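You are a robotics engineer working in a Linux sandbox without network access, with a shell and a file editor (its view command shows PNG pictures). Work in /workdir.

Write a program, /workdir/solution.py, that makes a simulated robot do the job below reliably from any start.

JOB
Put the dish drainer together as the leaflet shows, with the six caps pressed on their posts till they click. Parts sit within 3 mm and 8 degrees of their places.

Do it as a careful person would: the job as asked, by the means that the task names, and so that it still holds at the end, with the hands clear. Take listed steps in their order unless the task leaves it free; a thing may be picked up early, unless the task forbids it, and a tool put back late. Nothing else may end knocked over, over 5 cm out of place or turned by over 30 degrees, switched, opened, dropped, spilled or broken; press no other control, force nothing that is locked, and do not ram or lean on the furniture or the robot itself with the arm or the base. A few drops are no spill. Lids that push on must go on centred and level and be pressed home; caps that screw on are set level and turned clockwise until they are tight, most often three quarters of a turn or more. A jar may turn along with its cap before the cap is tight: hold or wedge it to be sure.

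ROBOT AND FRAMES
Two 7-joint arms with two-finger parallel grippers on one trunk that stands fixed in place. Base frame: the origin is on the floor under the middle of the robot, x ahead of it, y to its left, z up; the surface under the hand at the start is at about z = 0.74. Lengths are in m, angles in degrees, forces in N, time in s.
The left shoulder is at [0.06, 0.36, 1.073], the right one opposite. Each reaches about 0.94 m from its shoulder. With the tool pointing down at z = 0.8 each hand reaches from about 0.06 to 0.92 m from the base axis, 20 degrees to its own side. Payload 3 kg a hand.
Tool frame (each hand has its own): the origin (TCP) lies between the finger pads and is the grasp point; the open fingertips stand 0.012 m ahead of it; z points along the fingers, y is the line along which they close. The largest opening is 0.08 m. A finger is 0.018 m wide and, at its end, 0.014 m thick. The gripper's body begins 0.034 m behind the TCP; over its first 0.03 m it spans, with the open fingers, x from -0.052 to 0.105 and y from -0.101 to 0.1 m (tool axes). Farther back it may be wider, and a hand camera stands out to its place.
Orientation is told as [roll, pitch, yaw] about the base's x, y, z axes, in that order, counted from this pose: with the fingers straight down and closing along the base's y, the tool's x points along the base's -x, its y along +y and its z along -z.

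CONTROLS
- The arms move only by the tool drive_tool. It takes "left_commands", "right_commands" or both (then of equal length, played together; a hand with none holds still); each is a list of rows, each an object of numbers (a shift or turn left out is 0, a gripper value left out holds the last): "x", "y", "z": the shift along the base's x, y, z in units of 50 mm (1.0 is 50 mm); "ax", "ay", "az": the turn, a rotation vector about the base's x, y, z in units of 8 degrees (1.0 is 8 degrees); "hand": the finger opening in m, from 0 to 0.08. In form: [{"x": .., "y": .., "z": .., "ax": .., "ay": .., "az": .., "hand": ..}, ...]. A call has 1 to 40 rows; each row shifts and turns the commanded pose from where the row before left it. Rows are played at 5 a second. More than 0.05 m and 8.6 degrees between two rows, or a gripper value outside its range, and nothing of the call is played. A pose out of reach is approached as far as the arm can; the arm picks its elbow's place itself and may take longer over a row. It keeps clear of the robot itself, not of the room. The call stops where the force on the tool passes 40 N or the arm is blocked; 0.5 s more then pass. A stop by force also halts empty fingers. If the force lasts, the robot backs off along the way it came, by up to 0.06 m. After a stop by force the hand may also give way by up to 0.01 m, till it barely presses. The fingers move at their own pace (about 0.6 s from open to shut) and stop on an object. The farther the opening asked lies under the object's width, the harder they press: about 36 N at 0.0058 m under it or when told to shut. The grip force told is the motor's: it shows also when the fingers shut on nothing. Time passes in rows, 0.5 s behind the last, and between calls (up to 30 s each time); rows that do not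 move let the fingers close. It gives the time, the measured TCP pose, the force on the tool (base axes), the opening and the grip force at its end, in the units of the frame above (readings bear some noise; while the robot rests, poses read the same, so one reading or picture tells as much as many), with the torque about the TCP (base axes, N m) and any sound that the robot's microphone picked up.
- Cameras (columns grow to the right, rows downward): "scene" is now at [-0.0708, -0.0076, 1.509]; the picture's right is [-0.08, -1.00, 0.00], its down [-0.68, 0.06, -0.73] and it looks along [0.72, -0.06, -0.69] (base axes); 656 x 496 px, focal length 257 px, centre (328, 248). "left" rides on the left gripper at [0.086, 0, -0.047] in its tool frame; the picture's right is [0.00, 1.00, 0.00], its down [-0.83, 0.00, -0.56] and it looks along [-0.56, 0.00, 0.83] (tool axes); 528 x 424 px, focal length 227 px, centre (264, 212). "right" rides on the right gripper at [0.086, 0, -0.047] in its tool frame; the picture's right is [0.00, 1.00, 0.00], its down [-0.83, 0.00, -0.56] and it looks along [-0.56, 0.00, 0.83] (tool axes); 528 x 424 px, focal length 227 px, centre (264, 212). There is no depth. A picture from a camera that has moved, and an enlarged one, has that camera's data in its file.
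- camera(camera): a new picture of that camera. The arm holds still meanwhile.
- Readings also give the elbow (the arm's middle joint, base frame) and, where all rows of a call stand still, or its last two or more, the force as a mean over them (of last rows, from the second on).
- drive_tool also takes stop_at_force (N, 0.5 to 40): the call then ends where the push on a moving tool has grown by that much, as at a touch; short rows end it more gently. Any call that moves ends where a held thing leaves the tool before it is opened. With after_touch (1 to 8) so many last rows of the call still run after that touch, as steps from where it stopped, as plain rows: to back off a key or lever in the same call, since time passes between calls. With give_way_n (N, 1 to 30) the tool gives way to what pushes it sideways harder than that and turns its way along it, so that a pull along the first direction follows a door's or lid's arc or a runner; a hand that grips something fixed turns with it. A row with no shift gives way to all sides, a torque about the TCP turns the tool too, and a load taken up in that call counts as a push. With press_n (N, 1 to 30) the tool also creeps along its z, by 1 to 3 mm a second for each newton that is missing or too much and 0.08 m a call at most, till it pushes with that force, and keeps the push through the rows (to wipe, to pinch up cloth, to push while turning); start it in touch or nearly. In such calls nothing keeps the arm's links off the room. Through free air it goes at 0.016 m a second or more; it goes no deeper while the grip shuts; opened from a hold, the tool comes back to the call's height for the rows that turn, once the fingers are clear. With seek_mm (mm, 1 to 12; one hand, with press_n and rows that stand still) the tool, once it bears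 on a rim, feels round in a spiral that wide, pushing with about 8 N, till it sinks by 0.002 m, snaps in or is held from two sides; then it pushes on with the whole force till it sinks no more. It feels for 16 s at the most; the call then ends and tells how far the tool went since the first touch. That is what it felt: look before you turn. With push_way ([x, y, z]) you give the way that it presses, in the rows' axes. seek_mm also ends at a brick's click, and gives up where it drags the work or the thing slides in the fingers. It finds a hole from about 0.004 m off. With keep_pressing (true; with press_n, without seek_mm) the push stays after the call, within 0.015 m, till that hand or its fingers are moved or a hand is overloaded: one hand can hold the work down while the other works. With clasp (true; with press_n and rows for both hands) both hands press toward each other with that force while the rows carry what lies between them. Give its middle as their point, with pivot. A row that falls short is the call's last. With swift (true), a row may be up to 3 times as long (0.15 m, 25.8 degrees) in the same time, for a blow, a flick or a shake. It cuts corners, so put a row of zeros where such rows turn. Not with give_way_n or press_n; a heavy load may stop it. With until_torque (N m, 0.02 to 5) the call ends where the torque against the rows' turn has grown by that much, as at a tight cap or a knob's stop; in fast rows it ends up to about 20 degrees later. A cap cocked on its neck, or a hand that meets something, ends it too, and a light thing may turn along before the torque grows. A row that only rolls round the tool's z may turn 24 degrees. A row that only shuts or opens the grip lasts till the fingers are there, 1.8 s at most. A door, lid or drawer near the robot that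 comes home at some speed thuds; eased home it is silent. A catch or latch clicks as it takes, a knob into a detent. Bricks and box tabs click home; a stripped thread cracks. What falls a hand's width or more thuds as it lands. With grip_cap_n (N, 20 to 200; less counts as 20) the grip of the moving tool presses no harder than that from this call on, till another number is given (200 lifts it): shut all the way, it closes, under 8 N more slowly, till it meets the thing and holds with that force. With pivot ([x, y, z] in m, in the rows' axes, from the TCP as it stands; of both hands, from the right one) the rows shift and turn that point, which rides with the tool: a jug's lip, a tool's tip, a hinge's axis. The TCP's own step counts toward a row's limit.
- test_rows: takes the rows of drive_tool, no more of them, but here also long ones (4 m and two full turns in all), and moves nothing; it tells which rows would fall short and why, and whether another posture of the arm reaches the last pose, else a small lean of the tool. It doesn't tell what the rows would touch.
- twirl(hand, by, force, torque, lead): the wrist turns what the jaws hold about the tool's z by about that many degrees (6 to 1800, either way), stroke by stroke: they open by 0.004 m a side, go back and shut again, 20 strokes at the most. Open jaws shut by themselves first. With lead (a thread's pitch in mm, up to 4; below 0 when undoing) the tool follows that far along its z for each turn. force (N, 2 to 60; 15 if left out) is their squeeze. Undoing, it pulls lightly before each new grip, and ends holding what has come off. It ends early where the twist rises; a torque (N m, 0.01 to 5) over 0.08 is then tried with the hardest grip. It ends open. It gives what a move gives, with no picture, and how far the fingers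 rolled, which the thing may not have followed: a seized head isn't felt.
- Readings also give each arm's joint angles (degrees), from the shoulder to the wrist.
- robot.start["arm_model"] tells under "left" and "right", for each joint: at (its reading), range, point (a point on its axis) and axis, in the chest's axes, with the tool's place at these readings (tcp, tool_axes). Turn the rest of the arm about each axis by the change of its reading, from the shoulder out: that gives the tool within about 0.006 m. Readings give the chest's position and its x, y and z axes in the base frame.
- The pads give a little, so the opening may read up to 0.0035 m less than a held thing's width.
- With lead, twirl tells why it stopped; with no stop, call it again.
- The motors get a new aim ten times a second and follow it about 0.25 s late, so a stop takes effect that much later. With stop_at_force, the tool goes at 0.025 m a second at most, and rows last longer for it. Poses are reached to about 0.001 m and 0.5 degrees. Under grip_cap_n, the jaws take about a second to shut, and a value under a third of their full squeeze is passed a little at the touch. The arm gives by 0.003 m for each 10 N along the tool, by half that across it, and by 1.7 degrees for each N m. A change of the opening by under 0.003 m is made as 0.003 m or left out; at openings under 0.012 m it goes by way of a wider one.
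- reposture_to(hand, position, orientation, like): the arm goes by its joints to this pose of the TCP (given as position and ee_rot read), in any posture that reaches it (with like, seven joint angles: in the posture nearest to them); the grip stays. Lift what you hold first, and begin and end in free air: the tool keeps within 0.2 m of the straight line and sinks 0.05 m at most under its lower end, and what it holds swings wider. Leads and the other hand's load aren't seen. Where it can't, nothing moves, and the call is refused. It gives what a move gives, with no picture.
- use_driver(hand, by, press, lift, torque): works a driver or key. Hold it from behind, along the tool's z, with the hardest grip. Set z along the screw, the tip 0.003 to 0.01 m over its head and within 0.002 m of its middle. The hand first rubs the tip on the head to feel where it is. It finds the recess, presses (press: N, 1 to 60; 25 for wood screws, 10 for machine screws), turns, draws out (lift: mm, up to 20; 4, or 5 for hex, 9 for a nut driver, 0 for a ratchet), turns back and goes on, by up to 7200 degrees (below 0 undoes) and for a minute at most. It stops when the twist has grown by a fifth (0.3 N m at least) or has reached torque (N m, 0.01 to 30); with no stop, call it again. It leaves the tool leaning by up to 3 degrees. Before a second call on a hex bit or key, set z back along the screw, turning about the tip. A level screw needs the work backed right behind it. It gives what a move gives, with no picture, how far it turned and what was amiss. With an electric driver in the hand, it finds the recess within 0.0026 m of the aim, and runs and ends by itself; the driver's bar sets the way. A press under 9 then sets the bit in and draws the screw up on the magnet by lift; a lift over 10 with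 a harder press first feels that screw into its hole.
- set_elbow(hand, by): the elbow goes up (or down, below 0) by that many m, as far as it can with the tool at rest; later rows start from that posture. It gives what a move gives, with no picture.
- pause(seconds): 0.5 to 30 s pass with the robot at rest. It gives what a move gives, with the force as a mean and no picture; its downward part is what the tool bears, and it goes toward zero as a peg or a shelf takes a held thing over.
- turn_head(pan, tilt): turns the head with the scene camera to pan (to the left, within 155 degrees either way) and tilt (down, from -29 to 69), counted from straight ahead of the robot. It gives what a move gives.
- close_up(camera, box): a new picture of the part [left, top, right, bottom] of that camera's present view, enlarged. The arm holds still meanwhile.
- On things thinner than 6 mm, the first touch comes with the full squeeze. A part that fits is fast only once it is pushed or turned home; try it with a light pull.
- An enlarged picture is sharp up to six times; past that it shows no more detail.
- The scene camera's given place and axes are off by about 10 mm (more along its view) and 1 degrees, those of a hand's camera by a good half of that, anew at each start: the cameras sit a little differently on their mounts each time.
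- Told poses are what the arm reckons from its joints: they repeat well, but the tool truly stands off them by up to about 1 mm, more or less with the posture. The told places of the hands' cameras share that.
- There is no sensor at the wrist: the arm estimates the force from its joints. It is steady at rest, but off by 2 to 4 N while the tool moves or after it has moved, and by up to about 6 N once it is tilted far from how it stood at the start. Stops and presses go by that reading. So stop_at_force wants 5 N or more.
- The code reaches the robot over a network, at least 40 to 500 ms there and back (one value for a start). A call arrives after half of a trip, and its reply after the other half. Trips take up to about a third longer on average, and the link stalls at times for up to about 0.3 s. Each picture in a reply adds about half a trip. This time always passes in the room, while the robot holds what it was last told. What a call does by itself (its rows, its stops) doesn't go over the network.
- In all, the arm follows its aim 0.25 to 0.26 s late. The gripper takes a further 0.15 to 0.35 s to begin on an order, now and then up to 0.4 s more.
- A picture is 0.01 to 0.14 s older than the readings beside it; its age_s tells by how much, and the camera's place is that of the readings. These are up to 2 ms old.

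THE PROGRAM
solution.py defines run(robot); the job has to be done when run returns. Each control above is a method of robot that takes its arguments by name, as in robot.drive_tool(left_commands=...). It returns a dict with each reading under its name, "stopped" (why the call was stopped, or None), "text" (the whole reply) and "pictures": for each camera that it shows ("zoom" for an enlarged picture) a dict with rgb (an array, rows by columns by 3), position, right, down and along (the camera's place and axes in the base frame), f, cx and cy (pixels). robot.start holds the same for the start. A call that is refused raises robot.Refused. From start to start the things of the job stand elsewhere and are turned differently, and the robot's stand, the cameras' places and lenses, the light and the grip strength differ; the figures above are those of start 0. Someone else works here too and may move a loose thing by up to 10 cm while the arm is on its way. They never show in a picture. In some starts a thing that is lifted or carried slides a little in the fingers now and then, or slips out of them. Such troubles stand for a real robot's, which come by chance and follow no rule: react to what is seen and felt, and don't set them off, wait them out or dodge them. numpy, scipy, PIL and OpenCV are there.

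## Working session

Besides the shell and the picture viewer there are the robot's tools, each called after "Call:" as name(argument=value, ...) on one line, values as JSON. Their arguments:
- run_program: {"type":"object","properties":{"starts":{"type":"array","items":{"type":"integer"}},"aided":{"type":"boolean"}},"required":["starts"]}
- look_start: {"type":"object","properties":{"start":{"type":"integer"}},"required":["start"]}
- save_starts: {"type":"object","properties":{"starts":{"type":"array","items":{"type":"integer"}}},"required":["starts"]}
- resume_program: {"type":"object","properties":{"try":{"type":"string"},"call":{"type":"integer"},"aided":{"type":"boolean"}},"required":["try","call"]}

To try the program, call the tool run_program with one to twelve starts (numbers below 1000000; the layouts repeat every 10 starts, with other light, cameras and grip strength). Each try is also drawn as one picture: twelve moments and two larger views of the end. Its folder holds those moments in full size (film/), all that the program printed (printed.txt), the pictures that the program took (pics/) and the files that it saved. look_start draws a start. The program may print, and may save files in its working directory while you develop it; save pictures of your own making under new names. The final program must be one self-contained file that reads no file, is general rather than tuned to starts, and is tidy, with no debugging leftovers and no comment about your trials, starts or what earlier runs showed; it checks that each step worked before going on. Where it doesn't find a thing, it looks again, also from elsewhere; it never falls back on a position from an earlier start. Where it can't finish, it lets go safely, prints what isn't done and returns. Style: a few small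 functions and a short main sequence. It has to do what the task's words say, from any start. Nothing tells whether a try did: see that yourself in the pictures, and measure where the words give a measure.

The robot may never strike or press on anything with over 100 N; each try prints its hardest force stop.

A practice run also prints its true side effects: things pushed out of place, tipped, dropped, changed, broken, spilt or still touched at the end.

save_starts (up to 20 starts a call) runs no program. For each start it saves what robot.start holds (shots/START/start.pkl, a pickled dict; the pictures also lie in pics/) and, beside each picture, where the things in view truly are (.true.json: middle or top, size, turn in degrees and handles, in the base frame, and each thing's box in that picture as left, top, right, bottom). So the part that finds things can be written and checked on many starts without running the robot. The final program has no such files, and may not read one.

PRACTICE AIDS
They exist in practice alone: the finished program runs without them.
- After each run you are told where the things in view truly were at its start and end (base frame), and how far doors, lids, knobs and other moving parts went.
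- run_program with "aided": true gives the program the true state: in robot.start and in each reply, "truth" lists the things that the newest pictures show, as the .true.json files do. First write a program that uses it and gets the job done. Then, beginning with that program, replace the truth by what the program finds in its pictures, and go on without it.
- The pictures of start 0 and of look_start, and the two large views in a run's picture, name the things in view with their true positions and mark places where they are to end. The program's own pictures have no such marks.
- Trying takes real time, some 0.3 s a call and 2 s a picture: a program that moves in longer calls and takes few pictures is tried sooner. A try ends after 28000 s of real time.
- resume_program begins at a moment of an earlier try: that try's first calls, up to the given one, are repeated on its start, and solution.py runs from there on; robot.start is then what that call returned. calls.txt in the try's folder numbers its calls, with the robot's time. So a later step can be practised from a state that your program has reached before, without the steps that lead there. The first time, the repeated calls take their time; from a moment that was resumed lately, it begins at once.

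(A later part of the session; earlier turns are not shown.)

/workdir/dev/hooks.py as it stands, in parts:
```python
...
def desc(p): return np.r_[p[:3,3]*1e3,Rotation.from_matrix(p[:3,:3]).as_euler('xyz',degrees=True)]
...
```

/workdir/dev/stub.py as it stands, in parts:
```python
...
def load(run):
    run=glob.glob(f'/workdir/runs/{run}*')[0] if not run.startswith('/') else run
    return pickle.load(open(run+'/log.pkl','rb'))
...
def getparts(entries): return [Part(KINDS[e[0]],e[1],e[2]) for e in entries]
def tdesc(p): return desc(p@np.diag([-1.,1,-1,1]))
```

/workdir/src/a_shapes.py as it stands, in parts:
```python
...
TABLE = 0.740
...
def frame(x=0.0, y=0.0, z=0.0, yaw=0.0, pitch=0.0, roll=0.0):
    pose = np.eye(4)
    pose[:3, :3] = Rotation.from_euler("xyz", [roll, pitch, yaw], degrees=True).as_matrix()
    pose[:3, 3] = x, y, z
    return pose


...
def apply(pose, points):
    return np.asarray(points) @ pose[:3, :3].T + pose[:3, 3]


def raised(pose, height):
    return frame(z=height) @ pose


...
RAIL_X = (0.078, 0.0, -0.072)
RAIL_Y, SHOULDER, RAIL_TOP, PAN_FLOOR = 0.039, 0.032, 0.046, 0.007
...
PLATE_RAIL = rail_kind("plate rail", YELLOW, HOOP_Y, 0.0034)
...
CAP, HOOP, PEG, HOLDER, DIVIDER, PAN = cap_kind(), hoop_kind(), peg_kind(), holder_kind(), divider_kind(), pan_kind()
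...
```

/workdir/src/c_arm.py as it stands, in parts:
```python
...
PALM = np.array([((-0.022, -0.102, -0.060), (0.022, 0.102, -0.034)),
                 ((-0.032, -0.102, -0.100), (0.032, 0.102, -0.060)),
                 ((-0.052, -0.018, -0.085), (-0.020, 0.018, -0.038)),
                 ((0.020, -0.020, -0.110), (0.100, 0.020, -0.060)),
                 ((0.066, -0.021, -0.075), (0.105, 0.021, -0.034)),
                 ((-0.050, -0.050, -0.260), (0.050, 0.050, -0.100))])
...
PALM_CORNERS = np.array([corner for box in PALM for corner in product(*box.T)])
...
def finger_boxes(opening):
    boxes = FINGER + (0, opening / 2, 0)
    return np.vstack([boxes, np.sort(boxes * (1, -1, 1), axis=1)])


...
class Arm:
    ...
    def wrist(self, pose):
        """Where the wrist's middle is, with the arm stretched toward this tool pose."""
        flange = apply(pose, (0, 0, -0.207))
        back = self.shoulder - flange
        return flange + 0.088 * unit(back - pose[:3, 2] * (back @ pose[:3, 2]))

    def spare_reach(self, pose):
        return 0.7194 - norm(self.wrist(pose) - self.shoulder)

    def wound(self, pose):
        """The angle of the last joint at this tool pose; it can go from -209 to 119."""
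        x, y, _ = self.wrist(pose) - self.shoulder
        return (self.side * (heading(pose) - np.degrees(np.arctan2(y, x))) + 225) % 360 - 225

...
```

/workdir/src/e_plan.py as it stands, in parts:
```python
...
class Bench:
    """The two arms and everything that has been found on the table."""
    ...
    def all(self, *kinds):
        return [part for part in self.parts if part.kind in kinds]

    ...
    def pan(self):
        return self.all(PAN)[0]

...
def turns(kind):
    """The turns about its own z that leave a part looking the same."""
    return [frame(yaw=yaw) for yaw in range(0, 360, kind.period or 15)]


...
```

```bash
cd /workdir; cat src/e_plan.py src/f_survey.py
```

```text
# ---------------------------------------------------------------- planning moves

class Bench:
    """The two arms and everything that has been found on the table."""

    def __init__(self, robot):
        self.left, self.right = Arm(robot, "left", 1), Arm(robot, "right", -1)
        self.arms, self.parts = (self.left, self.right), []

    def all(self, *kinds):
        return [part for part in self.parts if part.kind in kinds]

    def loose(self, *kinds):
        return [part for part in self.all(*kinds) if part.place is None]

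    def mounted(self):
        return [part for part in self.parts if part.place is not None]

    def others(self, part):
        return [other for other in self.parts if other is not part and other.kind is not MAT]

    def obstacles(self, without=None):
        return np.vstack([np.zeros((1, 4))] + [part.body for part in self.parts if part is not without])

    @property
    def pan(self):
        return self.all(PAN)[0]

    def set_pan(self, pose):
        shift = pose @ inv(self.pan.pose)
        for part in [self.pan, *self.mounted()]:
            part.pose = shift @ part.pose


def turns(kind):
    """The turns about its own z that leave a part looking the same."""
    return [frame(yaw=yaw) for yaw in range(0, 360, kind.period or 15)]


def ease(arm, tool, opening, obstacles):
    """How well the hand can come straight down to a tool pose, 0 at best; None if it can't."""
    if not (arm.reaches(tool) and arm.reaches(raised(tool, 0.07))):
        return None
    room = min(arm.room(raised(tool, height), opening, obstacles) for height in (0, 0.012, 0.025, 0.045, 0.07))
    if room < 0.0015:
        return None
    return (1000 * max(0.008 - room, 0) + 100 * max(0.035 - arm.spare_reach(tool), 0)
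            + angle(tool[:3, 2], -UP) / 12 + abs(arm.wound(tool) + 10) / 100) * -1


def best_way(arm, kind, pose, hold, opening, obstacles, drop=0.0):
    """The best (ease, turn, height) for a hand with this hold on a part that is at `pose`."""
    ways = []
    for turn, height in product(turns(kind), np.linspace(0, drop, 4 if drop else 1)):
        score = ease(arm, raised(pose @ turn @ inv(hold), height), opening, obstacles)
        if score is not None:
            ways.append((score - 100 * height, turn, height))
    return max(ways, key=lambda way: way[0], default=None)


def plan(bench, part, start, goal, drop=0.0):
    """The best (ease, arm, grip, turn) to take a part from one pose to another, or None."""
    obstacles, plans = bench.obstacles(part), []
    for arm, grip in product(bench.arms, part.kind.grips):
        first = best_way(arm, part.kind, start, inv(grip.pose), grip.opening, obstacles)
        second = first and best_way(arm, part.kind, goal, inv(grip.pose), grip.width + 0.01, obstacles, drop)
        if second:
            plans.append((first[0] + second[0] - grip.cost, arm, grip, first[1]))
    return max(plans, key=lambda entry: entry[0], default=None)


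def at_height(pose, z):
    return raised(pose, z - pose[2, 3])


def swing(arm, start, goal):
    """Poses from one to another, turning the way that the last joint allows."""
    turn = arm.side * (arm.wound(goal) - arm.wound(start))
    turn += (heading(goal) - heading(start) - turn + 180) % 360 - 180
    unturned = goal.copy()
    unturned[:3, :3] = (frame(yaw=-turn) @ goal)[:3, :3]
    poses = []
    for share in np.linspace(0, 1, int(max(distance(start, goal) / 0.02, abs(turn) / 7)) + 2):
        pose = between(start, unturned, share)
        pose[:3, :3] = (frame(yaw=share * turn) @ pose)[:3, :3]
        poses.append(pose)
    return poses


def free(arm, tool, obstacles):
    load = arm.load is None or gap(body_at(arm.load.kind, tool @ arm.hold), obstacles) > 0.012
    return load and arm.room(tool, max(arm.opening, arm.width), obstacles) > 0.012


def travel(bench, arm, goal):
    """Straight up, across at the lowest height that is clear, and straight down to the goal."""
    other = bench.arms[arm is bench.left]
    if distance(other.aim, other.home) > 0.02 and goal is not arm.home:
        travel(bench, other, other.home)
    obstacles, level = bench.obstacles(arm.load), swing(arm, arm.aim, goal)
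    low = max(arm.aim[2, 3], goal[2, 3])
    for height in np.arange(low, low + 0.2, 0.015):
        if all(free(arm, at_height(pose, height), obstacles) for pose in level):
            break
    across = [at_height(pose, height) for pose in level[:-1:2] + level[-1:]]
    if not arm.drive(*across, goal):
        raise Trouble(f"the {arm.name} arm was stopped on its way")


def viewpoints(bench, arm, point, reach, angles):
    """Tool poses that the arm can take to look at a point from `reach` away, at these (yaw, pitch)."""
    poses = []
    for yaw, pitch in angles:
        camera = hand(yaw=yaw, pitch=pitch) @ MOUNT
        tool = hand(*point - camera[:3, 3] - reach * camera[:3, 2], yaw, pitch)
        farther = (frame(*-back * camera[:3, 2]) @ tool for back in np.arange(0, 0.1, 0.01))
        poses += [tool for tool in farther if tool[2, 3] > TABLE + 0.15 and arm.reaches(tool, 0.015)
                  and arm.room(tool, 0.08, bench.obstacles()) > 0.02][:1]
    return poses


def tour(bench, arm, point, reach, angles):
    """Pictures of a point from several sides."""
    views, arm.opening = [], 0.08
    for tool in viewpoints(bench, arm, np.asarray(point), reach, angles):
        travel(bench, arm, tool)
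        views.append(arm.look())
    return views


# ---------------------------------------------------------------- the first look round

SLIGHT = np.arange(-9, 10, 3)


def usual_yaws(kind):
    if not kind.period:
        return [0]
    return range(0, 180, 10) if kind is HOLDER else SLIGHT + 90 * (kind is HOOP)


def all_yaws(kind):
    return range(0, kind.period or 1, 4 if kind.body[:, :2].max() > 0.1 else 8)


def collect(bench, views, wanted, centre, half, yaws=usual_yaws):
    """Adds what is still missing of the wanted {kind: number}; true if nothing is missing then."""
    for kind, count in wanted.items():
        missing = count - len(bench.all(kind))
        if missing > 0:
            others = bench.all(MAT) if kind is MAT else bench.others(None)
            bench.parts += find(views, kind, centre, half, yaws(kind), missing, others)
    return all(len(bench.all(kind)) >= count for kind, count in wanted.items())


def survey(bench, arm, views, wanted, centre, half):
    """Finds the wanted parts; where these views don't show them all, it looks from elsewhere."""
    if collect(bench, views, wanted, centre, half):
        return
    for x, y, yaw in ((-0.05, 0.1, -30), (-0.05, -0.1, 30), (0.05, 0, 0)):
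        views = tour(bench, arm, np.r_[centre[:2], TABLE] + (x, y, 0), 0.33, [(yaw, 0)])
        if collect(bench, views, wanted, centre, half) or collect(bench, views, wanted, centre, half + 0.1, all_yaws):
            return
    raise Trouble("not found: " + ", ".join(k.name for k, count in wanted.items() if len(bench.all(k)) < count))


def table_edge(views, guess):
    """An edge of the table, as a pose on it with x pointing inward."""
    points, way = along([(0, -0.12, 0), (0, 0.12, 0)], 0.008)
    rows = edge_rows(points, way, (1, 0, 0), 1, 0, WOOD)
    shifts = np.outer(np.arange(-0.08, 0.08, 0.002), guess[:3, 0])
    score, pose = search(views, lambda eye: rows, [guess @ frame(yaw=yaw) for yaw in SLIGHT], shifts, 0.004)[0]
    if score < 0.25:
        raise Trouble("the table's edge is not found")
    return pose


def survey_side(bench, arm, landmarks, wanted):
    """Calibrates one hand's camera on the landmarks of its side, then finds the other parts there."""
    guess = np.array([0.72, 0.33 * arm.side, TABLE])
    views = tour(bench, arm, guess, 0.36, [(0, 0)])
    survey(bench, arm, views, landmarks, guess, 0.28)
    parts = sorted(bench.all(*landmarks), key=lambda part: part.pose[0, 3])[:3]
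    middle = np.mean([part.middle for part in parts], axis=0)
    if arm is bench.right:
        arm.wall = table_edge(views, frame(middle[0], middle[1] - 0.2, TABLE, 90))[1, 3] - 0.028
    angles = [(-90, 35), (-90, 0), (-45, 0), (0, 20), (0, -15), (45, 0), (80, 20)]
    views = tour(bench, arm, middle, 0.22, [(yaw * arm.side, pitch) for yaw, pitch in angles])
    calibrate(arm, views, parts)
    bench.parts = [part for part in bench.parts if part.kind not in landmarks or part in parts]
    centre = (middle[0] + 0.08, middle[1] + 0.04 * (arm is bench.right), TABLE)
    views = views[3:4] + tour(bench, arm, centre, 0.33, [(-25, 0), (20, 0)])
    survey(bench, arm, views, landmarks | wanted, centre, 0.26)


def survey_all(bench):
    """Finds every part, and gives the table's front edge."""
    for arm in bench.arms:
        arm.drive(arm.home)
    survey_side(bench, bench.right, {HOOP: 6}, {CAP: 6, MAT: 1})
    survey_side(bench, bench.left, {PLATE_RAIL: 2, CUP_RAIL: 1}, {PEG: 3, HOLDER: 1, DIVIDER: 1, MAT: 2})
    middle = np.mean([mat.middle for mat in bench.all(MAT)], axis=0)
    survey(bench, bench.left, tour(bench, bench.left, middle, 0.26, [(-40, 0), (0, 0)]), {PAN: 1}, middle, 0.15)
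    front = frame(middle[0] - 0.2, middle[1], TABLE)
    return table_edge(tour(bench, bench.left, front[:3, 3], 0.26, [(0, 25)]), front)
```

```bash
cd /workdir; cat src/g_steps.py src/z_run.py; cat dev/hooks.py dev/resume.py dev/build.sh dev/stub.py dev/t6.py dev/show.py
```

```text
# ---------------------------------------------------------------- handling one part

@dataclass(eq=False)
class Place:
    kind: Kind
    pose: np.ndarray    # in the pan's frame
    seat: object        # the edges, in the pan's frame, that tell best where it is
    final: bool = True


def drainer(bench):
    """The edges of the pan and of all that is mounted on it, in the pan's frame."""
    back = inv(bench.pan.pose)
    return joined(PAN.shape, *(moved(part.shape, back @ part.pose) for part in bench.mounted()))


def follow_pan(bench, views):
    """Measures the drainer again; it lies loose on the table."""
    pose, sure = snap(views, drainer(bench), bench.pan.pose, PAN.freedom)
    log('  pan', desc(inv(bench.pan.pose) @ pose), round(sure, 2))
    bench.set_pan(pose)


def follow(bench, part, views):
    """Measures a loose part again, and looks for it nearby if it has gone."""
    before = part.pose
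    part.pose, sure = near_guess(views, part.kind, before)
    log('  follow', [v.id for v in views], desc(inv(before) @ part.pose), round(sure, 2))
    if sure < 0.4:
        raise Trouble(f"the {part.kind.name} is not where it was")


def pick(bench, arm, part, grip, turn):
    part.pose = part.pose @ turn
    arm.opening = grip.opening
    travel(bench, arm, raised(part.pose @ grip.pose, 0.05))
    views = [arm.look(part.body)]
    follow(bench, part, views)
    arm.drive(raised(part.pose @ grip.pose, 0.022))
    if not arm.drive(part.pose @ grip.pose, stop_at_force=10):
        raise Trouble(f"the fingers met something at the {part.kind.name}")
    views.append(arm.look(part.body))
    part.pose, sure = fit(views, part.shape, part.pose, part.kind.freedom, reach=0.002)
    offset = inv(arm.pose) @ part.pose @ grip.pose
    log('  grasp', views[-1].id, desc(offset), round(sure, 2))
    arm.fingers(0.0)
    pitch = Rotation.from_matrix(offset[:3, :3]).as_rotvec()[1]
    arm.load, arm.grip = part, grip
    arm.hold = twist([offset[0, 3], 0, offset[2, 3], 0, pitch, 0]) @ inv(grip.pose)
    log('  width', arm.width)
    if not arm.holding():
        raise Trouble(f"the fingers missed the {part.kind.name}")
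    arm.drive(raised(arm.aim, max(part.kind.hidden, 0) + 0.008), pace=0.006)


def sight(bench, arm, place, first):
    """Measures the place and the part in the fingers together; gives the place's pose."""
    part, goal = arm.load, bench.pan.pose @ place.pose
    views = [arm.look()]
    follow_pan(bench, views)
    low = part.kind.body[part.kind.body[:, 2] < 0.02]
    views.append(arm.look(np.vstack([apply(pose, low[:, :3]) for pose in (goal, arm.pose @ arm.hold)])))
    seat, sure = fit(views, place.seat, bench.pan.pose, (1, 1, 0.02, 0, 0, 0.1), goal, 0.0015)
    log('  seat', [v.id for v in views], desc(inv(bench.pan.pose @ place.pose) @ seat @ place.pose), round(sure, 2))
    tight, sure = fit(views, part.kind.shape, arm.pose @ arm.hold, (0.02, 1, 0.02, 1, 0.05, 1), arm.pose)
    loose, also = fit(views, part.kind.shape, tight, (2, 1, 2, 1, 2, 1), arm.pose)
    log('  hold', desc(inv(arm.pose) @ tight @ inv(arm.hold)), round(sure, 2), 'loose',
        desc(inv(arm.pose) @ loose @ inv(tight) @ arm.pose), round(also, 2))
    arm.hold = inv(arm.pose) @ (loose if also > sure + 0.08 else tight)
    return seat @ place.pose


def insert(bench, arm, place):
    """Brings the held part over its place and lowers it in, feeling for the hole."""
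    kind, grip = arm.load.kind, arm.grip
    way = best_way(arm, kind, bench.pan.pose @ place.pose, arm.hold, grip.width + 0.01, bench.obstacles(arm.load), kind.drop)
    if way is None:
        raise Trouble(f"the {kind.name} can't be put in as it is held")
    _, turn, drop = way
    lead = kind.lead * place.final
    log('  way', round(way[0], 1), drop, tdesc(bench.pan.pose @ place.pose @ turn @ inv(arm.hold)))
    travel(bench, arm, raised(bench.pan.pose @ place.pose @ turn @ inv(arm.hold), lead + 0.008))
    for attempt, shift in enumerate([(0, 0), (0, 0), (0.001, 0), (-0.001, 0), (0, 0.001), (0, -0.001)]):
        if not arm.holding():
            raise Trouble(f"the {kind.name} has slipped out")
        tool = sight(bench, arm, place, attempt == 0) @ frame(*shift) @ turn @ inv(arm.hold)
        log('  correct', desc(inv(raised(tool, lead + 0.008)) @ arm.aim))
        arm.drive(raised(tool, lead + 0.004))
        arm.drive(raised(tool, drop - 0.001), pace=0.002 if lead < 0.03 else 0.004, stop_at_force=8)
        short = arm.pose[2, 3] - tool[2, 3] - drop
        log('  short', round(short * 1e3, 1), (arm.pose[:2, 3] - tool[:2, 3]) * 1e3)
        if short < max(0.002, lead - drop - 0.004):
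            return tool
        arm.drive(raised(tool, lead + 0.008), pace=0.006)
    raise Trouble(f"the {kind.name} does not go in")


def release(bench, arm, pose):
    part, top = arm.load, apply(pose, arm.load.kind.body[:, :3])[:, 2].max()
    arm.fingers(min(arm.grip.width + 0.01, 0.08))
    part.pose, arm.load = pose, None
    arm.drive(at_height(arm.aim, max(top + 0.035, arm.aim[2, 3] + 0.03)), pace=0.012)


def inspect(bench, arm, part, place):
    """How high a part stands over its place."""
    views = [arm.look()]
    follow_pan(bench, views)
    views.append(arm.look(part.body))
    goal = bench.pan.pose @ place.pose
    heights = np.outer(np.arange(0, part.kind.lead + 0.001, 0.001), UP)
    pose = search(views, part.shape, [goal], heights, 0.001)[0][1]
    part.pose, sure = fit(views, part.shape, pose, (0.05, 0.05, 2, 1, 1, 1), reach=0.002)
    log('  inspect', [v.id for v in views], desc(inv(goal) @ part.pose), round(sure, 2))
    return part.pose[2, 3] - goal[2, 3]


def move(bench, part, way, place):
    _, arm, grip, turn = way
    log(part.kind.name, arm.name, 'call', _calls[0], 'ease', round(way[0], 1), tdesc(part.pose @ turn @ grip.pose))
    pick(bench, arm, part, grip, turn)
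    tool = insert(bench, arm, place)
    if part.kind is CAP and place.final:
        for depth in np.arange(0.001, 0.012, 0.001):
            arm.drive(raised(arm.aim, -0.001))
            log('   press', round((arm.pose[2, 3] - tool[2, 3]) * 1e3, 1), arm.text[arm.text.index(arm.name + '_ft'):][:42].split('\n')[0])
            if 'click' in arm.text:
                break
    release(bench, arm, bench.pan.pose @ place.pose)
    inspect(bench, arm, part, place)
    if place.final:
        part.place = place.pose


def draw_forward(bench, rail):
    """Slides a rail away from the tall parts behind it, under the fingertips."""
    arm, obstacles = bench.left, bench.obstacles(rail)
    rail.pose = rail.pose @ frame(yaw=180 * (abs(heading(rail.pose)) > 90))
    touches = [hand(0, y, 0.014 + tip_depth(pitch), 0, pitch) for pitch in (-20, -12, 0) for y in (0, 0.012, 0.025)]
    touch = max(touches, key=lambda touch: arm.room(rail.pose @ touch, 0.06, obstacles))
    log('draw', tdesc(touch), arm.room(rail.pose @ touch, 0.06, obstacles))
    arm.opening = 0.06
    travel(bench, arm, raised(rail.pose @ touch, 0.04))
    follow(bench, rail, [arm.look()])
    arm.drive(raised(rail.pose @ touch, 0.005))
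    arm.drive(raised(rail.pose @ touch, -0.004), pace=0.001, stop_at_force=6)
    log('  touch', desc(inv(rail.pose @ touch) @ arm.pose))
    arm.drive(raised(arm.aim, -0.0015))
    start = arm.aim
    arm.drive(frame(*-0.07 * rail.pose[:3, 0]) @ start, pace=0.006)
    log(arm.text[arm.text.index(arm.name + '_ft'):][:42].split('\n')[0])
    rail.pose = frame(*arm.aim[:2, 3] - start[:2, 3]) @ rail.pose
    arm.drive(raised(arm.aim, 0.06))
    follow(bench, rail, [arm.look()])


def mount(bench, place):
    for _ in range(4):
        parts = sorted(bench.loose(place.kind), key=lambda part: part.pose[0, 3])
        goal = bench.pan.pose @ place.pose
        ways = [(plan(bench, part, part.pose, goal, place.kind.drop), part) for part in parts]
        ways = [(way, part) for way, part in ways if way]
        if ways:
            way, part = max(ways, key=lambda entry: entry[0][0])
            if way[0] > -4 or place.kind not in (PLATE_RAIL, CUP_RAIL):
                return move(bench, part, way, place)
        if place.kind in (PLATE_RAIL, CUP_RAIL):
            draw_forward(bench, parts[0])
        elif place.kind is CAP:
            ways = [(plan(bench, part, part.pose, bench.pan.pose @ RELAY.pose), part) for part in parts]
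            way, part = max([(way, part) for way, part in ways if way], key=lambda entry: entry[0][0])
            move(bench, part, way, RELAY)
        else:
            break
    raise Trouble(f"no way to put the {place.kind.name} in")


def pull_pan(bench, edge):
    """Draws the pan to the table's front, where both arms reach all of it."""
    arm, pan = bench.left, bench.pan
    hook = hand(-0.091, 0.005, 0.011 + tip_depth(-15), 0, -15)
    goal = frame(edge[0, 3] + 0.09, pan.pose[1, 3], pan.pose[2, 3], heading(pan.pose))
    arm.opening = 0.05
    travel(bench, arm, raised(pan.pose @ frame(0.008) @ hook, 0.05))
    follow_pan(bench, [arm.look()])
    arm.drive(raised(pan.pose @ frame(0.008) @ hook, 0.015))
    if not arm.drive(pan.pose @ frame(0.008) @ hook, stop_at_force=10):
        raise Trouble("the fingers met something in the pan")
    arm.drive(goal @ hook, pace=0.008)
    arm.drive(goal @ frame(0.006) @ hook, raised(goal @ frame(0.006) @ hook, 0.06), pace=0.015)
    pan.pose = goal
    pan.pose, sure = near_guess(tour(bench, arm, pan.middle, 0.24, [(-30, 10)]), PAN, goal)
    log('pulled', desc(inv(goal) @ pan.pose), sure)


def places():
    """All places, in the leaflet's order."""
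    rails = [Place(kind, frame(x, RAIL_Y, SHOULDER), PAN.shape) for kind, x in zip((PLATE_RAIL, PLATE_RAIL, CUP_RAIL), RAIL_X)]
    rear, middle, front = (moved(place.kind.shape, place.pose) for place in rails)
    return [*rails,
            *(Place(CAP, frame(x, y, RAIL_TOP), pin(x, y, RAIL_TOP)) for x, y in POSTS),
            *(Place(HOOP, frame(RAIL_X[0] / 2, RAIL_Y + y, RAIL_TOP - 0.012), joined(rear, middle)) for y in HOOP_Y),
            *(Place(PEG, frame(RAIL_X[2], RAIL_Y + y, RAIL_TOP - 0.012), front) for y in PEG_Y),
            Place(HOLDER, frame(*SOCKET, PAN_FLOOR), PAN.shape),
            Place(DIVIDER, frame(*SOCKET, PAN_FLOOR + 0.003), moved(HOLDER.shape, frame(*SOCKET, PAN_FLOOR)))]


RELAY = Place(CAP, frame(RAIL_X[2], RAIL_Y - 0.034, RAIL_TOP), moved(CUP_RAIL.shape, frame(RAIL_X[2], RAIL_Y, SHOULDER)), False)


def run(robot):
    bench = Bench(robot)
    if not restore(bench):
        pull_pan(bench, survey_all(bench))
    for place in places()[len(bench.mounted()):]:
        checkpoint(bench)
        mount(bench, place)


# ================================================================ dev hooks
import pickle as _pickle, time as _time, traceback as _tb, types as _types
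np.set_printoptions(precision=2, suppress=True, linewidth=200)
def desc(p): return np.r_[p[:3,3]*1e3,Rotation.from_matrix(p[:3,:3]).as_euler('xyz',degrees=True)]
def tdesc(p): return desc(p@np.diag([-1.,1,-1,1]))
_LOG={'views':[],'states':[]}
_calls=[0]
class _Spy:
    def __init__(s,r): s._r=r; s.start=r.start; s.Refused=r.Refused
    def __getattr__(s,n):
        f=getattr(s._r,n)
        def g(**k):
            _calls[0]+=1
            r=f(**k)
            if r.get('stopped'): print('   call',_calls[0],'t',r.get('clock'),'STOP',str(r['stopped'])[:150])
            t=r['text'].lower()
            for w in ('click','thud','crack','sound','heard'):
                if w in t: i=t.index(w); print('   call',_calls[0],'SOUND',r['text'][max(0,i-60):i+60].replace('\n',' | ')); break
            return r
        return g
_vinit=View.__init__
def _vi(s,picture,arm):
    _vinit(s,picture,arm); s.id=len(_LOG['views'])
    d={k:v for k,v in picture.items() if k!='rgb'}; d['png']=cv2.imencode('.png',picture['rgb'])[1].tobytes()
    d.update(hand=arm.name,width=arm.width,mount=arm.mount,call=_calls[0],hold=arm.hold if arm.load else None,
             parts=[(p.kind.name,p.pose,p.place,p is arm.load) for p in _B[0].parts])
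    _LOG['views'].append(d)
View.__init__=_vi
_B=[None]
_binit=Bench.__init__
def _bi(s,robot): _binit(s,robot); _B[0]=s
Bench.__init__=_bi
_cal=calibrate
def calibrate(arm,views,parts):
    try: _cal(arm,views,parts)
    finally: print('cal',arm.name,[v.id for v in views],desc(inv(MOUNT)@arm.mount),np.array([[support([v],p.shape,p.pose) for p in parts] for v in views]).mean(1))
_run=run
def run(robot):
    t=_time.time()
    try: _run(_Spy(robot))
    except Exception: print(_tb.format_exc())
    finally:
        _LOG['parts']=[(p.kind.name,p.pose,p.place) for p in _B[0].parts]
        _LOG['mounts']=[a.mount for a in _B[0].arms]
        _pickle.dump(_LOG,open('log.pkl','wb')); print('calls',_calls[0],'views',len(_LOG['views']),'real',round(_time.time()-t))
def log(*a): print(*a)
_RESUME=None
def checkpoint(bench):
    _LOG['states'].append(dict(call=_calls[0],parts=[(p.kind.name,p.pose.tolist(),None if p.place is None else p.place.tolist()) for p in bench.parts],
        arms=[dict(mount=a.mount.tolist(),bias=a.bias.tolist(),aim=a.aim.tolist(),wall=float(a.wall),opening=float(a.opening)) for a in bench.arms]))
def restore(bench):
    if _RESUME is None: return False
    K={k.name:k for k in (PLATE_RAIL,CUP_RAIL,CAP,HOOP,PEG,HOLDER,DIVIDER,PAN,MAT)}
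    bench.parts=[Part(K[n],np.array(p),None if q is None else np.array(q)) for n,p,q in _RESUME['parts']]
    for a,d in zip(bench.arms,_RESUME['arms']):
        for k,v in d.items(): setattr(a,k,np.array(v) if isinstance(v,list) else v)
    bench.left.robot.start.setdefault('pictures',{})
    for h in ('left','right'): bench.left.robot.start['pictures'][h]=dict(f=226.8,rgb=np.zeros((424,528,3)))
    _calls[0]=_RESUME['call']
    return True
# resume.py RUN n : writes dev/state.py (a hook) for the checkpoint with n parts mounted
import sys,pickle,glob
L=pickle.load(open(glob.glob(f'/workdir/runs/{sys.argv[1]}*')[0]+'/log.pkl','rb'))
s=[s for s in L['states'] if sum(p[2] is not None for p in s['parts'])==int(sys.argv[2])][0]
open('/workdir/dev/state.py','w').write('_RESUME='+repr(s)+'\n'); print('call',s['call'])
#!/bin/bash
# build.sh [hookfile...] : concatenates src into solution.py, optionally with dev hooks
cd /workdir
cat src/[a-z]_*.py > solution.py
for h in "$@"; do cat dev/$h.py >> solution.py; done
python3 -m py_compile solution.py && wc -l solution.py
import sys,types,pickle,glob,json,time,numpy as np,cv2
exec(''.join(open(f).read() for f in sorted(glob.glob('/workdir/src/[a-z]_*.py'))),globals())
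np.set_printoptions(precision=2,suppress=True,linewidth=180)
def mkarm(cal=(0,)*6,w=.08):
    c=np.array(cal)*1e-3
    return types.SimpleNamespace(mount=MOUNT@twist(np.r_[c[:3],-c[3:]]),width=w,name='x')
exec(open('/workdir/dev/draw.py').read(),globals())
KINDS={k.name:k for k in (PLATE_RAIL,CUP_RAIL,CAP,HOOP,PEG,HOLDER,DIVIDER,PAN,MAT)}
def load(run):
    run=glob.glob(f'/workdir/runs/{run}*')[0] if not run.startswith('/') else run
    return pickle.load(open(run+'/log.pkl','rb'))
def getview(L,i,final=True):
    d=dict(L['views'][i]); d['rgb']=cv2.imdecode(np.frombuffer(d['png'],np.uint8),1)
    arm=types.SimpleNamespace(mount=L['mounts'][d['hand']=='right'] if final else d['mount'],width=d['width'],name=d['hand'])
    v=View(d,arm); v.d=d; return v
def getparts(entries): return [Part(KINDS[e[0]],e[1],e[2]) for e in entries]
def tdesc(p): return desc(p@np.diag([-1.,1,-1,1]))
exec(open('/workdir/dev/stub.py').read())
def mkbench(L):
    st=pickle.load(open('shots/0/start.pkl','rb')); b=Bench(types.SimpleNamespace(start=st)); b.parts=getparts(L['parts']); b.right.wall=L.get('wall',-.65); return b
for r in sys.argv[1].split(','):
    L=load(r); b=mkbench(L)
    if r=='009_start0': b.pan.pose[1,3]=-.063
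    if r=='009_start1': b.right.wall=-.71
    b.pan.pose[0,3]=.542+float(sys.argv[2])
    for pl in places():
        t=time.time(); goal=b.pan.pose@pl.pose
        ways=[(plan(b,p,p.pose,goal,pl.kind.drop),p) for p in b.loose(pl.kind)]; n=sum(w is not None for w,p in ways)
        if n:
            w,p=max([x for x in ways if x[0]],key=lambda e:e[0][0]); _,arm,g,turn=w
            w2=best_way(arm,pl.kind,goal,inv(g.pose),g.width+.01,b.obstacles(p),pl.kind.drop)
            print(pl.kind.name,n,'/',len(ways),round(w[0],1),arm.name,tdesc(p.pose@turn@g.pose).round(),tdesc(goal@w2[1]@g.pose).round(),round(w2[2],3),round(time.time()-t,1))
        else: p=ways[0][1]; print(pl.kind.name,'NONE',desc(p.pose).round())
        p.pose=goal; p.place=pl.pose
# show.py RUN ids [cols] [raw] : overlays of the parts as known at the NEXT view
exec(open('/workdir/dev/stub.py').read())
L=load(sys.argv[1]); ims=[]; mode=sys.argv[4] if len(sys.argv)>4 else ''
for i in map(int,sys.argv[2].split(',')):
    v=getview(L,i); j=i+1
    while j<len(L['views']) and L['views'][j]['call']==L['views'][j-1]['call']+1: j+=1
    nxt=L['views'][j] if j<len(L['views']) and mode!='final' else None
    E=nxt['parts'] if nxt else L['parts']; items=[]
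    for e in E:
        p=Part(KINDS[e[0]],e[1])
        if nxt and e[3] and v.d['hold'] is not None: p.pose=v.tool@nxt['hold']
        items.append((p.shape,p.pose))
    im=overlay(v,[] if mode=='raw' else items); cv2.putText(im,f"{i} c{v.d['call']}",(5,18),0,.6,(0,255,255),2); ims.append(im)
sheet(ims,int(sys.argv[3]) if len(sys.argv)>3 else 3)
```

```bash
cd /workdir; ls runs; ls runs/011_start15; cat dev/draw.py; ls start0 start0/pics; ls shots/0 shots/0/pics
```

```text
002_start1
003_start0
004_start0
005_start0
006_start0
007_start0
008_start0
009_start0
009_start1
010_start12
010_start13
010_start14
010_start15
010_start16
010_start17
010_start18
010_start19
011_start15
calls.txt
film
film.png
log.pkl
pics
printed.txt
solution.py
def overlay(v,items,k=1):
    im=np.clip(v.rgb[:,:,::-1],0,255).astype(np.uint8); im=cv2.resize(im,None,fx=k,fy=k,interpolation=cv2.INTER_CUBIC)
    for shape,pose in items:
        r=v.edges_of(shape,pose); uv=v.pixels(r[:,:3]); uv=uv[v.cells(uv)[2]]
        for u in uv: cv2.circle(im,(int(u[0]*k*16-8),int(u[1]*k*16-8)),11,(255,0,255),-1,cv2.LINE_AA,4)
    return np.ascontiguousarray(im[::-1,::-1])
def sheet(ims,cols=3,out='/workdir/pics/t.png'):
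    ims=list(ims)
    while len(ims)%cols: ims.append(ims[0]*0)
    cv2.imwrite(out,np.vstack([np.hstack(ims[i:i+cols]) for i in range(0,len(ims),cols)]))
def desc(p): return np.r_[p[:3,3]*1e3,Rotation.from_matrix(p[:3,:3]).as_euler('xyz',degrees=True)]
start0:
pics

start0/pics:
000_left.json
000_left.png
000_right.json
000_right.png
000_scene.json
000_scene.png
shots/0:
pics
start.pkl

shots/0/pics:
000_left.json
000_left.png
000_left.true.json
000_right.json
000_right.png
000_right.true.json
000_scene.json
000_scene.png
000_scene.true.json
```

Call:
look_start(start=1)

```text
clock: 0.0
left_position: [0.5654, 0.1202, 1.0725]
left_ee_rot: [0.0, 0.0, 0.1]
left_ft_force: [0.0, 0.0, 0.0]
left_wrist_torque: [0.0, 0.0, 0.0]
left_width: 0.08
left_finger_force: 0.1
left_joint angles: [21.0, 2.0, 4.5, 115.9, -0.2, 62.1, 25.6]
left_elbow: [0.145, 0.3209, 1.3858]
right_position: [0.5601, -0.415, 1.0349]
right_ee_rot: [0.0, 0.0, 0.0]
right_ft_force: [0.0, 0.0, 0.0]
right_wrist_torque: [0.0, 0.0, 0.0]
right_width: 0.08
right_finger_force: 0.1
right_joint angles: [-7.7, -5.2, 1.3, 130.3, 0.1, 54.9, -6.5]
right_elbow: [0.1129, -0.3649, 1.3952]
chest position: [-0.0001, 0.0001, 1.073]
chest axes: [[1.0, 0.0004, 0.0], [-0.0004, 1.0, 0.0], [0.0, 0.0, 1.0]]
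head pan, tilt: [-4.8, 43.5]
pictures: runs/012_start1/pics/000_scene.png, runs/012_start1/pics/000_right.png, runs/012_start1/pics/000_left.png
```

View /workdir/runs/012_start1/pics/000_scene.png

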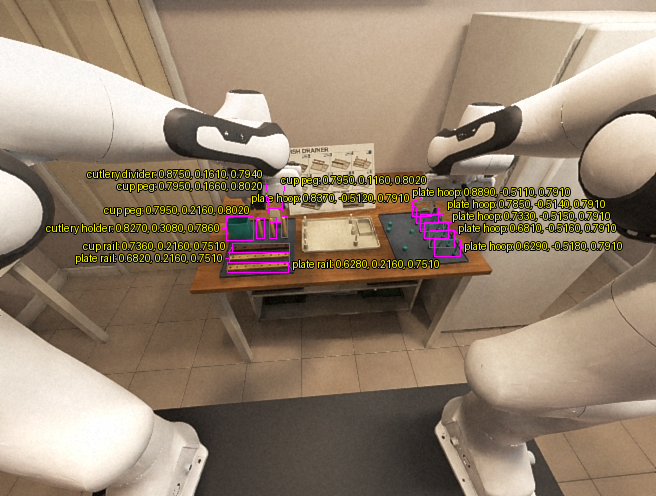

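View /workdir/runs/012_start1/pics/000_right.png

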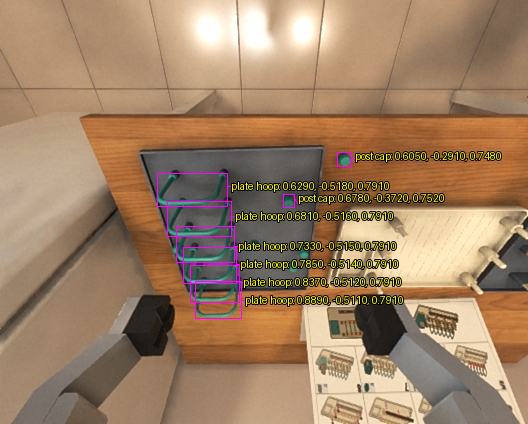

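```bash
cd /workdir; cat > dev/t7.py <<'EOF'
exec(open('/workdir/dev/stub.py').read())
def mkbench(L):
    st=pickle.load(open('shots/0/start.pkl','rb')); b=Bench(types.SimpleNamespace(start=st)); b.parts=getparts(L['parts']); b.right.wall=L.get('wall',-.65); return b
def why(arm,tool,opening,b,skip):
    out=[]
    for h in (0,.012,.025,.045,.07):
        pose=raised(tool,h)
        for p in b.parts:
            if p is skip: continue
            o=p.body; local=apply(inv(pose),o[:,:3]); boxes=np.vstack([PALM,finger_boxes(opening)])
            d=norm(np.maximum(np.maximum(boxes[:,0]-local[:,None],local[:,None]-boxes[:,1]),0),axis=2)-o[:,3:]
            out.append((round(d.min()*1e3,1),p.kind.name,int(d.min(0).argmin()),h))
        w=arm.wrist(pose); _,r,low=apply(pose,PALM_CORNERS).min(0)
        out+= [(round((low-TABLE-.006)*1e3,1),'table',0,h),(round((r-arm.wall)*1e3,1),'wall',0,h),(round((w[1]-.08-arm.wall)*1e3,1),'wristwall',0,h)]
    return sorted(out)[:2], round(arm.spare_reach(tool),3), round(arm.wound(tool))
if __name__=='__main__':
    L=load('009_start1'); b=mkbench(L); b.right.wall=-.71; b.pan.pose[0,3]=.632
    for p in b.parts: print(p.kind.name,desc(p.pose).round())
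    p=sorted(b.all(PLATE_RAIL),key=lambda p:p.pose[0,3])[0]
    for g in p.kind.grips[:4]:
        for t in turns(p.kind): print(tdesc(p.pose@t@g.pose).round(),why(b.left,p.pose@t@g.pose,g.opening,b,p))
    for x in RAIL_X:
      for g in p.kind.grips[:2]:
        for t in turns(p.kind):
            T=b.pan.pose@frame(x,RAIL_Y,SHOULDER)@t@g.pose; print(tdesc(T).round(),why(b.left,T,g.width+.01,b,p))
    p=sorted(b.all(CAP),key=lambda p:p.pose[1,3])[0]
    for g in p.kind.grips[4:9:2]:
        for t in turns(p.kind)[::2]: print(tdesc(p.pose@t@g.pose).round(),why(b.right,p.pose@t@g.pose,g.opening,b,p))
EOF
python3 dev/t7.py
```

```text
hoop [ 681. -516.  746.   -0.    0.   92.]
hoop [ 629. -518.  746.    0.    0.   92.]
hoop [ 733. -514.  745.   -0.   -0.   92.]
hoop [ 837. -510.  745.   -0.   -0.   92.]
hoop [ 785. -512.  745.   -0.   -0.   92.]
hoop [ 890. -508.  745.   -0.   -0.   92.]
cap [ 841. -350.  744.    0.   -0.   -0.]
cap [ 799. -331.  744.   -0.   -0.   -0.]
cap [ 676. -371.  744.    0.   -0.    0.]
cap [ 780. -432.  744.    0.   -0.   -0.]
cap [ 789. -584.  744.   -0.   -0.   -0.]
cap [ 602. -291.  740.   -0.   -0.    0.]
mat [ 758. -460.  740.   -0.    0.    3.]
plate rail [627. 216. 745.  -0.  -0.  -0.]
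plate rail [681. 216. 745.  -0.  -0.  -0.]
cup rail [735. 216. 745.   0.  -0.  -0.]
peg [793. 115. 746.  -0.   0.  -0.]
peg [794. 165. 746.  -0.   0.  -0.]
peg [794. 215. 746.  -0.   0.  -0.]
holder [828. 308. 745.  -0.  -0.  93.]
divider [874. 160. 744.  -0.   1.   2.]
mat [762. 216. 740.  -0.   0.  -0.]
pan [ 632. -113.  741.   -0.   -0.   -0.]
[627. 241. 760.   0.  -0. -90.] ([(np.float64(-2.0), 'mat', 9, 0), (np.float64(5.8), 'mat', 9, 0.012)], np.float64(0.216), -78)
[627. 191. 760.  -0.   0.  90.] ([(np.float64(-2.0), 'mat', 6, 0), (np.float64(5.8), 'mat', 6, 0.012)], np.float64(0.204), 107)
[627. 241. 761.   0.  10. -90.] ([(np.float64(-2.0), 'mat', 9, 0), (np.float64(6.0), 'mat', 9, 0.012)], np.float64(0.209), -75)
[627. 191. 761.  -0.  10.  90.] ([(np.float64(-2.0), 'mat', 6, 0), (np.float64(6.0), 'mat', 6, 0.012)], np.float64(0.212), 104)
[627. 241. 761.   0. -10. -90.] ([(np.float64(-2.0), 'mat', 9, 0), (np.float64(5.8), 'mat', 9, 0.012)], np.float64(0.222), -81)
[627. 191. 761.  -0. -10.  90.] ([(np.float64(-2.0), 'mat', 6, 0), (np.float64(5.8), 'mat', 6, 0.012)], np.float64(0.194), 110)
[627. 241. 762.   0.  20. -90.] ([(np.float64(-2.0), 'mat', 9, 0), (np.float64(5.8), 'mat', 9, 0.012)], np.float64(0.198), -72)
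[627. 191. 762.  -0.  20.  90.] ([(np.float64(-2.0), 'mat', 6, 0), (np.float64(5.8), 'mat', 6, 0.012)], np.float64(0.217), 101)
[710. -49. 788.   0.  -0. -90.] ([(np.float64(13.5), 'pan', 6, 0), (np.float64(25.5), 'pan', 6, 0.012)], np.float64(0.035), -58)
[710. -99. 788.  -0.   0.  90.] ([(np.float64(13.5), 'pan', 9, 0), (np.float64(25.5), 'pan', 9, 0.012)], np.float64(0.007), 125)
[710. -49. 789.   0.  10. -90.] ([(np.float64(13.6), 'pan', 6, 0), (np.float64(25.6), 'pan', 6, 0.012)], np.float64(0.016), -56)
[710. -99. 789.  -0.  10.  90.] ([(np.float64(13.6), 'pan', 9, 0), (np.float64(25.5), 'pan', 9, 0.012)], np.float64(0.026), 123)
[632. -49. 788.   0.  -0. -90.] ([(np.float64(24.5), 'pan', 4, 0), (np.float64(36.5), 'pan', 4, 0.012)], np.float64(0.099), -55)
[632. -99. 788.  -0.   0.  90.] ([(np.float64(24.5), 'pan', 4, 0), (np.float64(36.5), 'pan', 4, 0.012)], np.float64(0.07), 129)
[632. -49. 789.   0.  10. -90.] ([(np.float64(39.5), 'pan', 4, 0), (np.float64(51.3), 'pan', 4, 0.012)], np.float64(0.079), -52)
[632. -99. 789.  -0.  10.  90.] ([(np.float64(39.5), 'pan', 4, 0), (np.float64(51.3), 'pan', 4, 0.012)], np.float64(0.089), 127)
[560. -48. 788.   0.  -0. -90.] ([(np.float64(13.5), 'pan', 9, 0), (np.float64(25.5), 'pan', 9, 0.012)], np.float64(0.156), -51)
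[560. -98. 788.  -0.   0.  90.] ([(np.float64(13.5), 'pan', 6, 0), (np.float64(25.5), 'pan', 6, 0.012)], np.float64(0.124), 132)
[560. -48. 789.   0.  10. -90.] ([(np.float64(13.5), 'pan', 9, 0), (np.float64(25.5), 'pan', 9, 0.012)], np.float64(0.134), -48)
[560. -98. 789.  -0.  10.  90.] ([(np.float64(13.5), 'pan', 6, 0), (np.float64(25.5), 'pan', 6, 0.012)], np.float64(0.145), 130)
[ 789. -584.  759.   -0.   -0.   -0.] ([(np.float64(-3.5), 'hoop', 0, 0), (np.float64(-3.5), 'hoop', 0, 0.012)], np.float64(0.037), -17)
[ 789. -584.  759.   -0.   -0.   30.] ([(np.float64(-3.5), 'hoop', 0, 0), (np.float64(-3.5), 'hoop', 0, 0.012)], np.float64(0.037), -47)
[ 789. -584.  759.   -0.   -0.   60.] ([(np.float64(-3.5), 'hoop', 0, 0), (np.float64(-3.5), 'hoop', 0, 0.012)], np.float64(0.037), -77)
[ 789. -584.  759.   -0.    0.   90.] ([(np.float64(-3.5), 'hoop', 2, 0), (np.float64(-3.5), 'hoop', 2, 0.012)], np.float64(0.037), -107)
[ 789. -584.  759.   -0.    0.  120.] ([(np.float64(-3.5), 'hoop', 0, 0), (np.float64(-3.5), 'hoop', 0, 0.012)], np.float64(0.037), -137)
[ 789. -584.  759.   -0.    0.  150.] ([(np.float64(-3.5), 'hoop', 0, 0), (np.float64(-3.5), 'hoop', 0, 0.012)], np.float64(0.037), -167)
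[ 789. -584.  759.    0.    0.  180.] ([(np.float64(-3.5), 'hoop', 0, 0), (np.float64(-3.5), 'hoop', 0, 0.012)], np.float64(0.037), -197)
[ 789. -584.  759.    0.    0. -150.] ([(np.float64(-3.5), 'hoop', 0, 0), (np.float64(-3.5), 'hoop', 0, 0.012)], np.float64(0.037), 133)
[ 789. -584.  759.    0.    0. -120.] ([(np.float64(-3.5), 'hoop', 0, 0), (np.float64(-3.5), 'hoop', 0, 0.012)], np.float64(0.037), 103)
[ 789. -584.  759.    0.   -0.  -90.] ([(np.float64(-3.5), 'hoop', 3, 0), (np.float64(-3.5), 'hoop', 3, 0.012)], np.float64(0.037), 73)
[ 789. -584.  759.    0.   -0.  -60.] ([(np.float64(-3.5), 'hoop', 0, 0), (np.float64(-3.5), 'hoop', 0, 0.012)], np.float64(0.037), 43)
[ 789. -584.  759.    0.   -0.  -30.] ([(np.float64(-3.5), 'hoop', 0, 0), (np.float64(-3.5), 'hoop', 0, 0.012)], np.float64(0.037), 13)
[ 789. -584.  761.   -0.   12.   -0.] ([(np.float64(-3.5), 'hoop', 0, 0), (np.float64(-3.5), 'hoop', 0, 0.012)], np.float64(-0.004), -16)
[ 789. -584.  761.   -0.   12.   30.] ([(np.float64(-3.5), 'hoop', 0, 0), (np.float64(-3.5), 'hoop', 0, 0.012)], np.float64(0.007), -45)
[ 789. -584.  761.   -0.   12.   60.] ([(np.float64(-3.5), 'hoop', 0, 0), (np.float64(-3.5), 'hoop', 0, 0)], np.float64(0.026), -74)
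[ 789. -584.  761.   -0.   12.   90.] ([(np.float64(-3.5), 'hoop', 0, 0), (np.float64(-3.5), 'hoop', 0, 0)], np.float64(0.047), -104)
[ 789. -584.  761.   -0.   12.  120.] ([(np.float64(-3.5), 'hoop', 0, 0), (np.float64(-3.5), 'hoop', 0, 0)], np.float64(0.063), -135)
[ 789. -584.  761.   -0.   12.  150.] ([(np.float64(-3.5), 'hoop', 0, 0), (np.float64(-3.5), 'hoop', 0, 0.012)], np.float64(0.072), -166)
[ 789. -584.  761.    0.   12. -180.] ([(np.float64(-3.5), 'hoop', 0, 0), (np.float64(-3.5), 'hoop', 0, 0.012)], np.float64(0.072), -198)
[ 789. -584.  761.    0.   12. -150.] ([(np.float64(-3.5), 'hoop', 0, 0), (np.float64(-3.5), 'hoop', 0, 0.012)], np.float64(0.062), 131)
[ 789. -584.  761.    0.   12. -120.] ([(np.float64(-3.5), 'hoop', 0, 0), (np.float64(-3.5), 'hoop', 0, 0.012)], np.float64(0.044), 100)
[ 789. -584.  761.    0.   12.  -90.] ([(np.float64(-3.5), 'hoop', 3, 0), (np.float64(-3.5), 'hoop', 4, 0.012)], np.float64(0.023), 70)
[ 789. -584.  761.    0.   12.  -60.] ([(np.float64(-3.5), 'hoop', 0, 0), (np.float64(-3.5), 'hoop', 0, 0.012)], np.float64(0.005), 41)
[ 789. -584.  761.    0.   12.  -30.] ([(np.float64(-3.5), 'hoop', 0, 0), (np.float64(-3.5), 'hoop', 0, 0.012)], np.float64(-0.005), 12)
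[ 789. -584.  762.   -0.   24.   -0.] ([(np.float64(-3.5), 'hoop', 0, 0), (np.float64(-3.5), 'hoop', 0, 0.012)], np.float64(-0.048), -15)
[ 789. -584.  762.   -0.   24.   30.] ([(np.float64(-3.5), 'hoop', 0, 0), (np.float64(-3.5), 'hoop', 0, 0.012)], np.float64(-0.025), -42)
[ 789. -584.  762.   -0.   24.   60.] ([(np.float64(-3.5), 'hoop', 0, 0), (np.float64(-3.5), 'hoop', 0, 0)], np.float64(0.012), -71)
[ 789. -584.  762.   -0.   24.   90.] ([(np.float64(-3.5), 'hoop', 0, 0), (np.float64(-3.5), 'hoop', 0, 0)], np.float64(0.053), -102)
[ 789. -584.  762.   -0.   24.  120.] ([(np.float64(-3.5), 'hoop', 0, 0), (np.float64(-3.5), 'hoop', 0, 0)], np.float64(0.084), -134)
[ 789. -584.  762.   -0.   24.  150.] ([(np.float64(-3.5), 'hoop', 0, 0), (np.float64(-3.5), 'hoop', 0, 0.012)], np.float64(0.1), -166)
[ 789. -584.  762.    0.   24. -180.] ([(np.float64(-3.5), 'hoop', 0, 0), (np.float64(-3.5), 'hoop', 0, 0.012)], np.float64(0.099), -198)
[ 789. -584.  762.    0.   24. -150.] ([(np.float64(-3.5), 'hoop', 0, 0), (np.float64(-3.5), 'hoop', 0, 0.012)], np.float64(0.081), 129)
[ 789. -584.  762.    0.   24. -120.] ([(np.float64(-30.0), 'wall', 0, 0), (np.float64(-30.0), 'wall', 0, 0.012)], np.float64(0.048), 97)
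[ 789. -584.  762.    0.   24.  -90.] ([(np.float64(-25.3), 'wall', 0, 0), (np.float64(-25.3), 'wall', 0, 0.012)], np.float64(0.007), 67)
[ 789. -584.  762.    0.   24.  -60.] ([(np.float64(-30.0), 'wall', 0, 0), (np.float64(-30.0), 'wall', 0, 0.012)], np.float64(-0.029), 39)
[ 789. -584.  762.    0.   24.  -30.] ([(np.float64(-3.5), 'hoop', 0, 0), (np.float64(-3.5), 'hoop', 0, 0.012)], np.float64(-0.05), 12)
```

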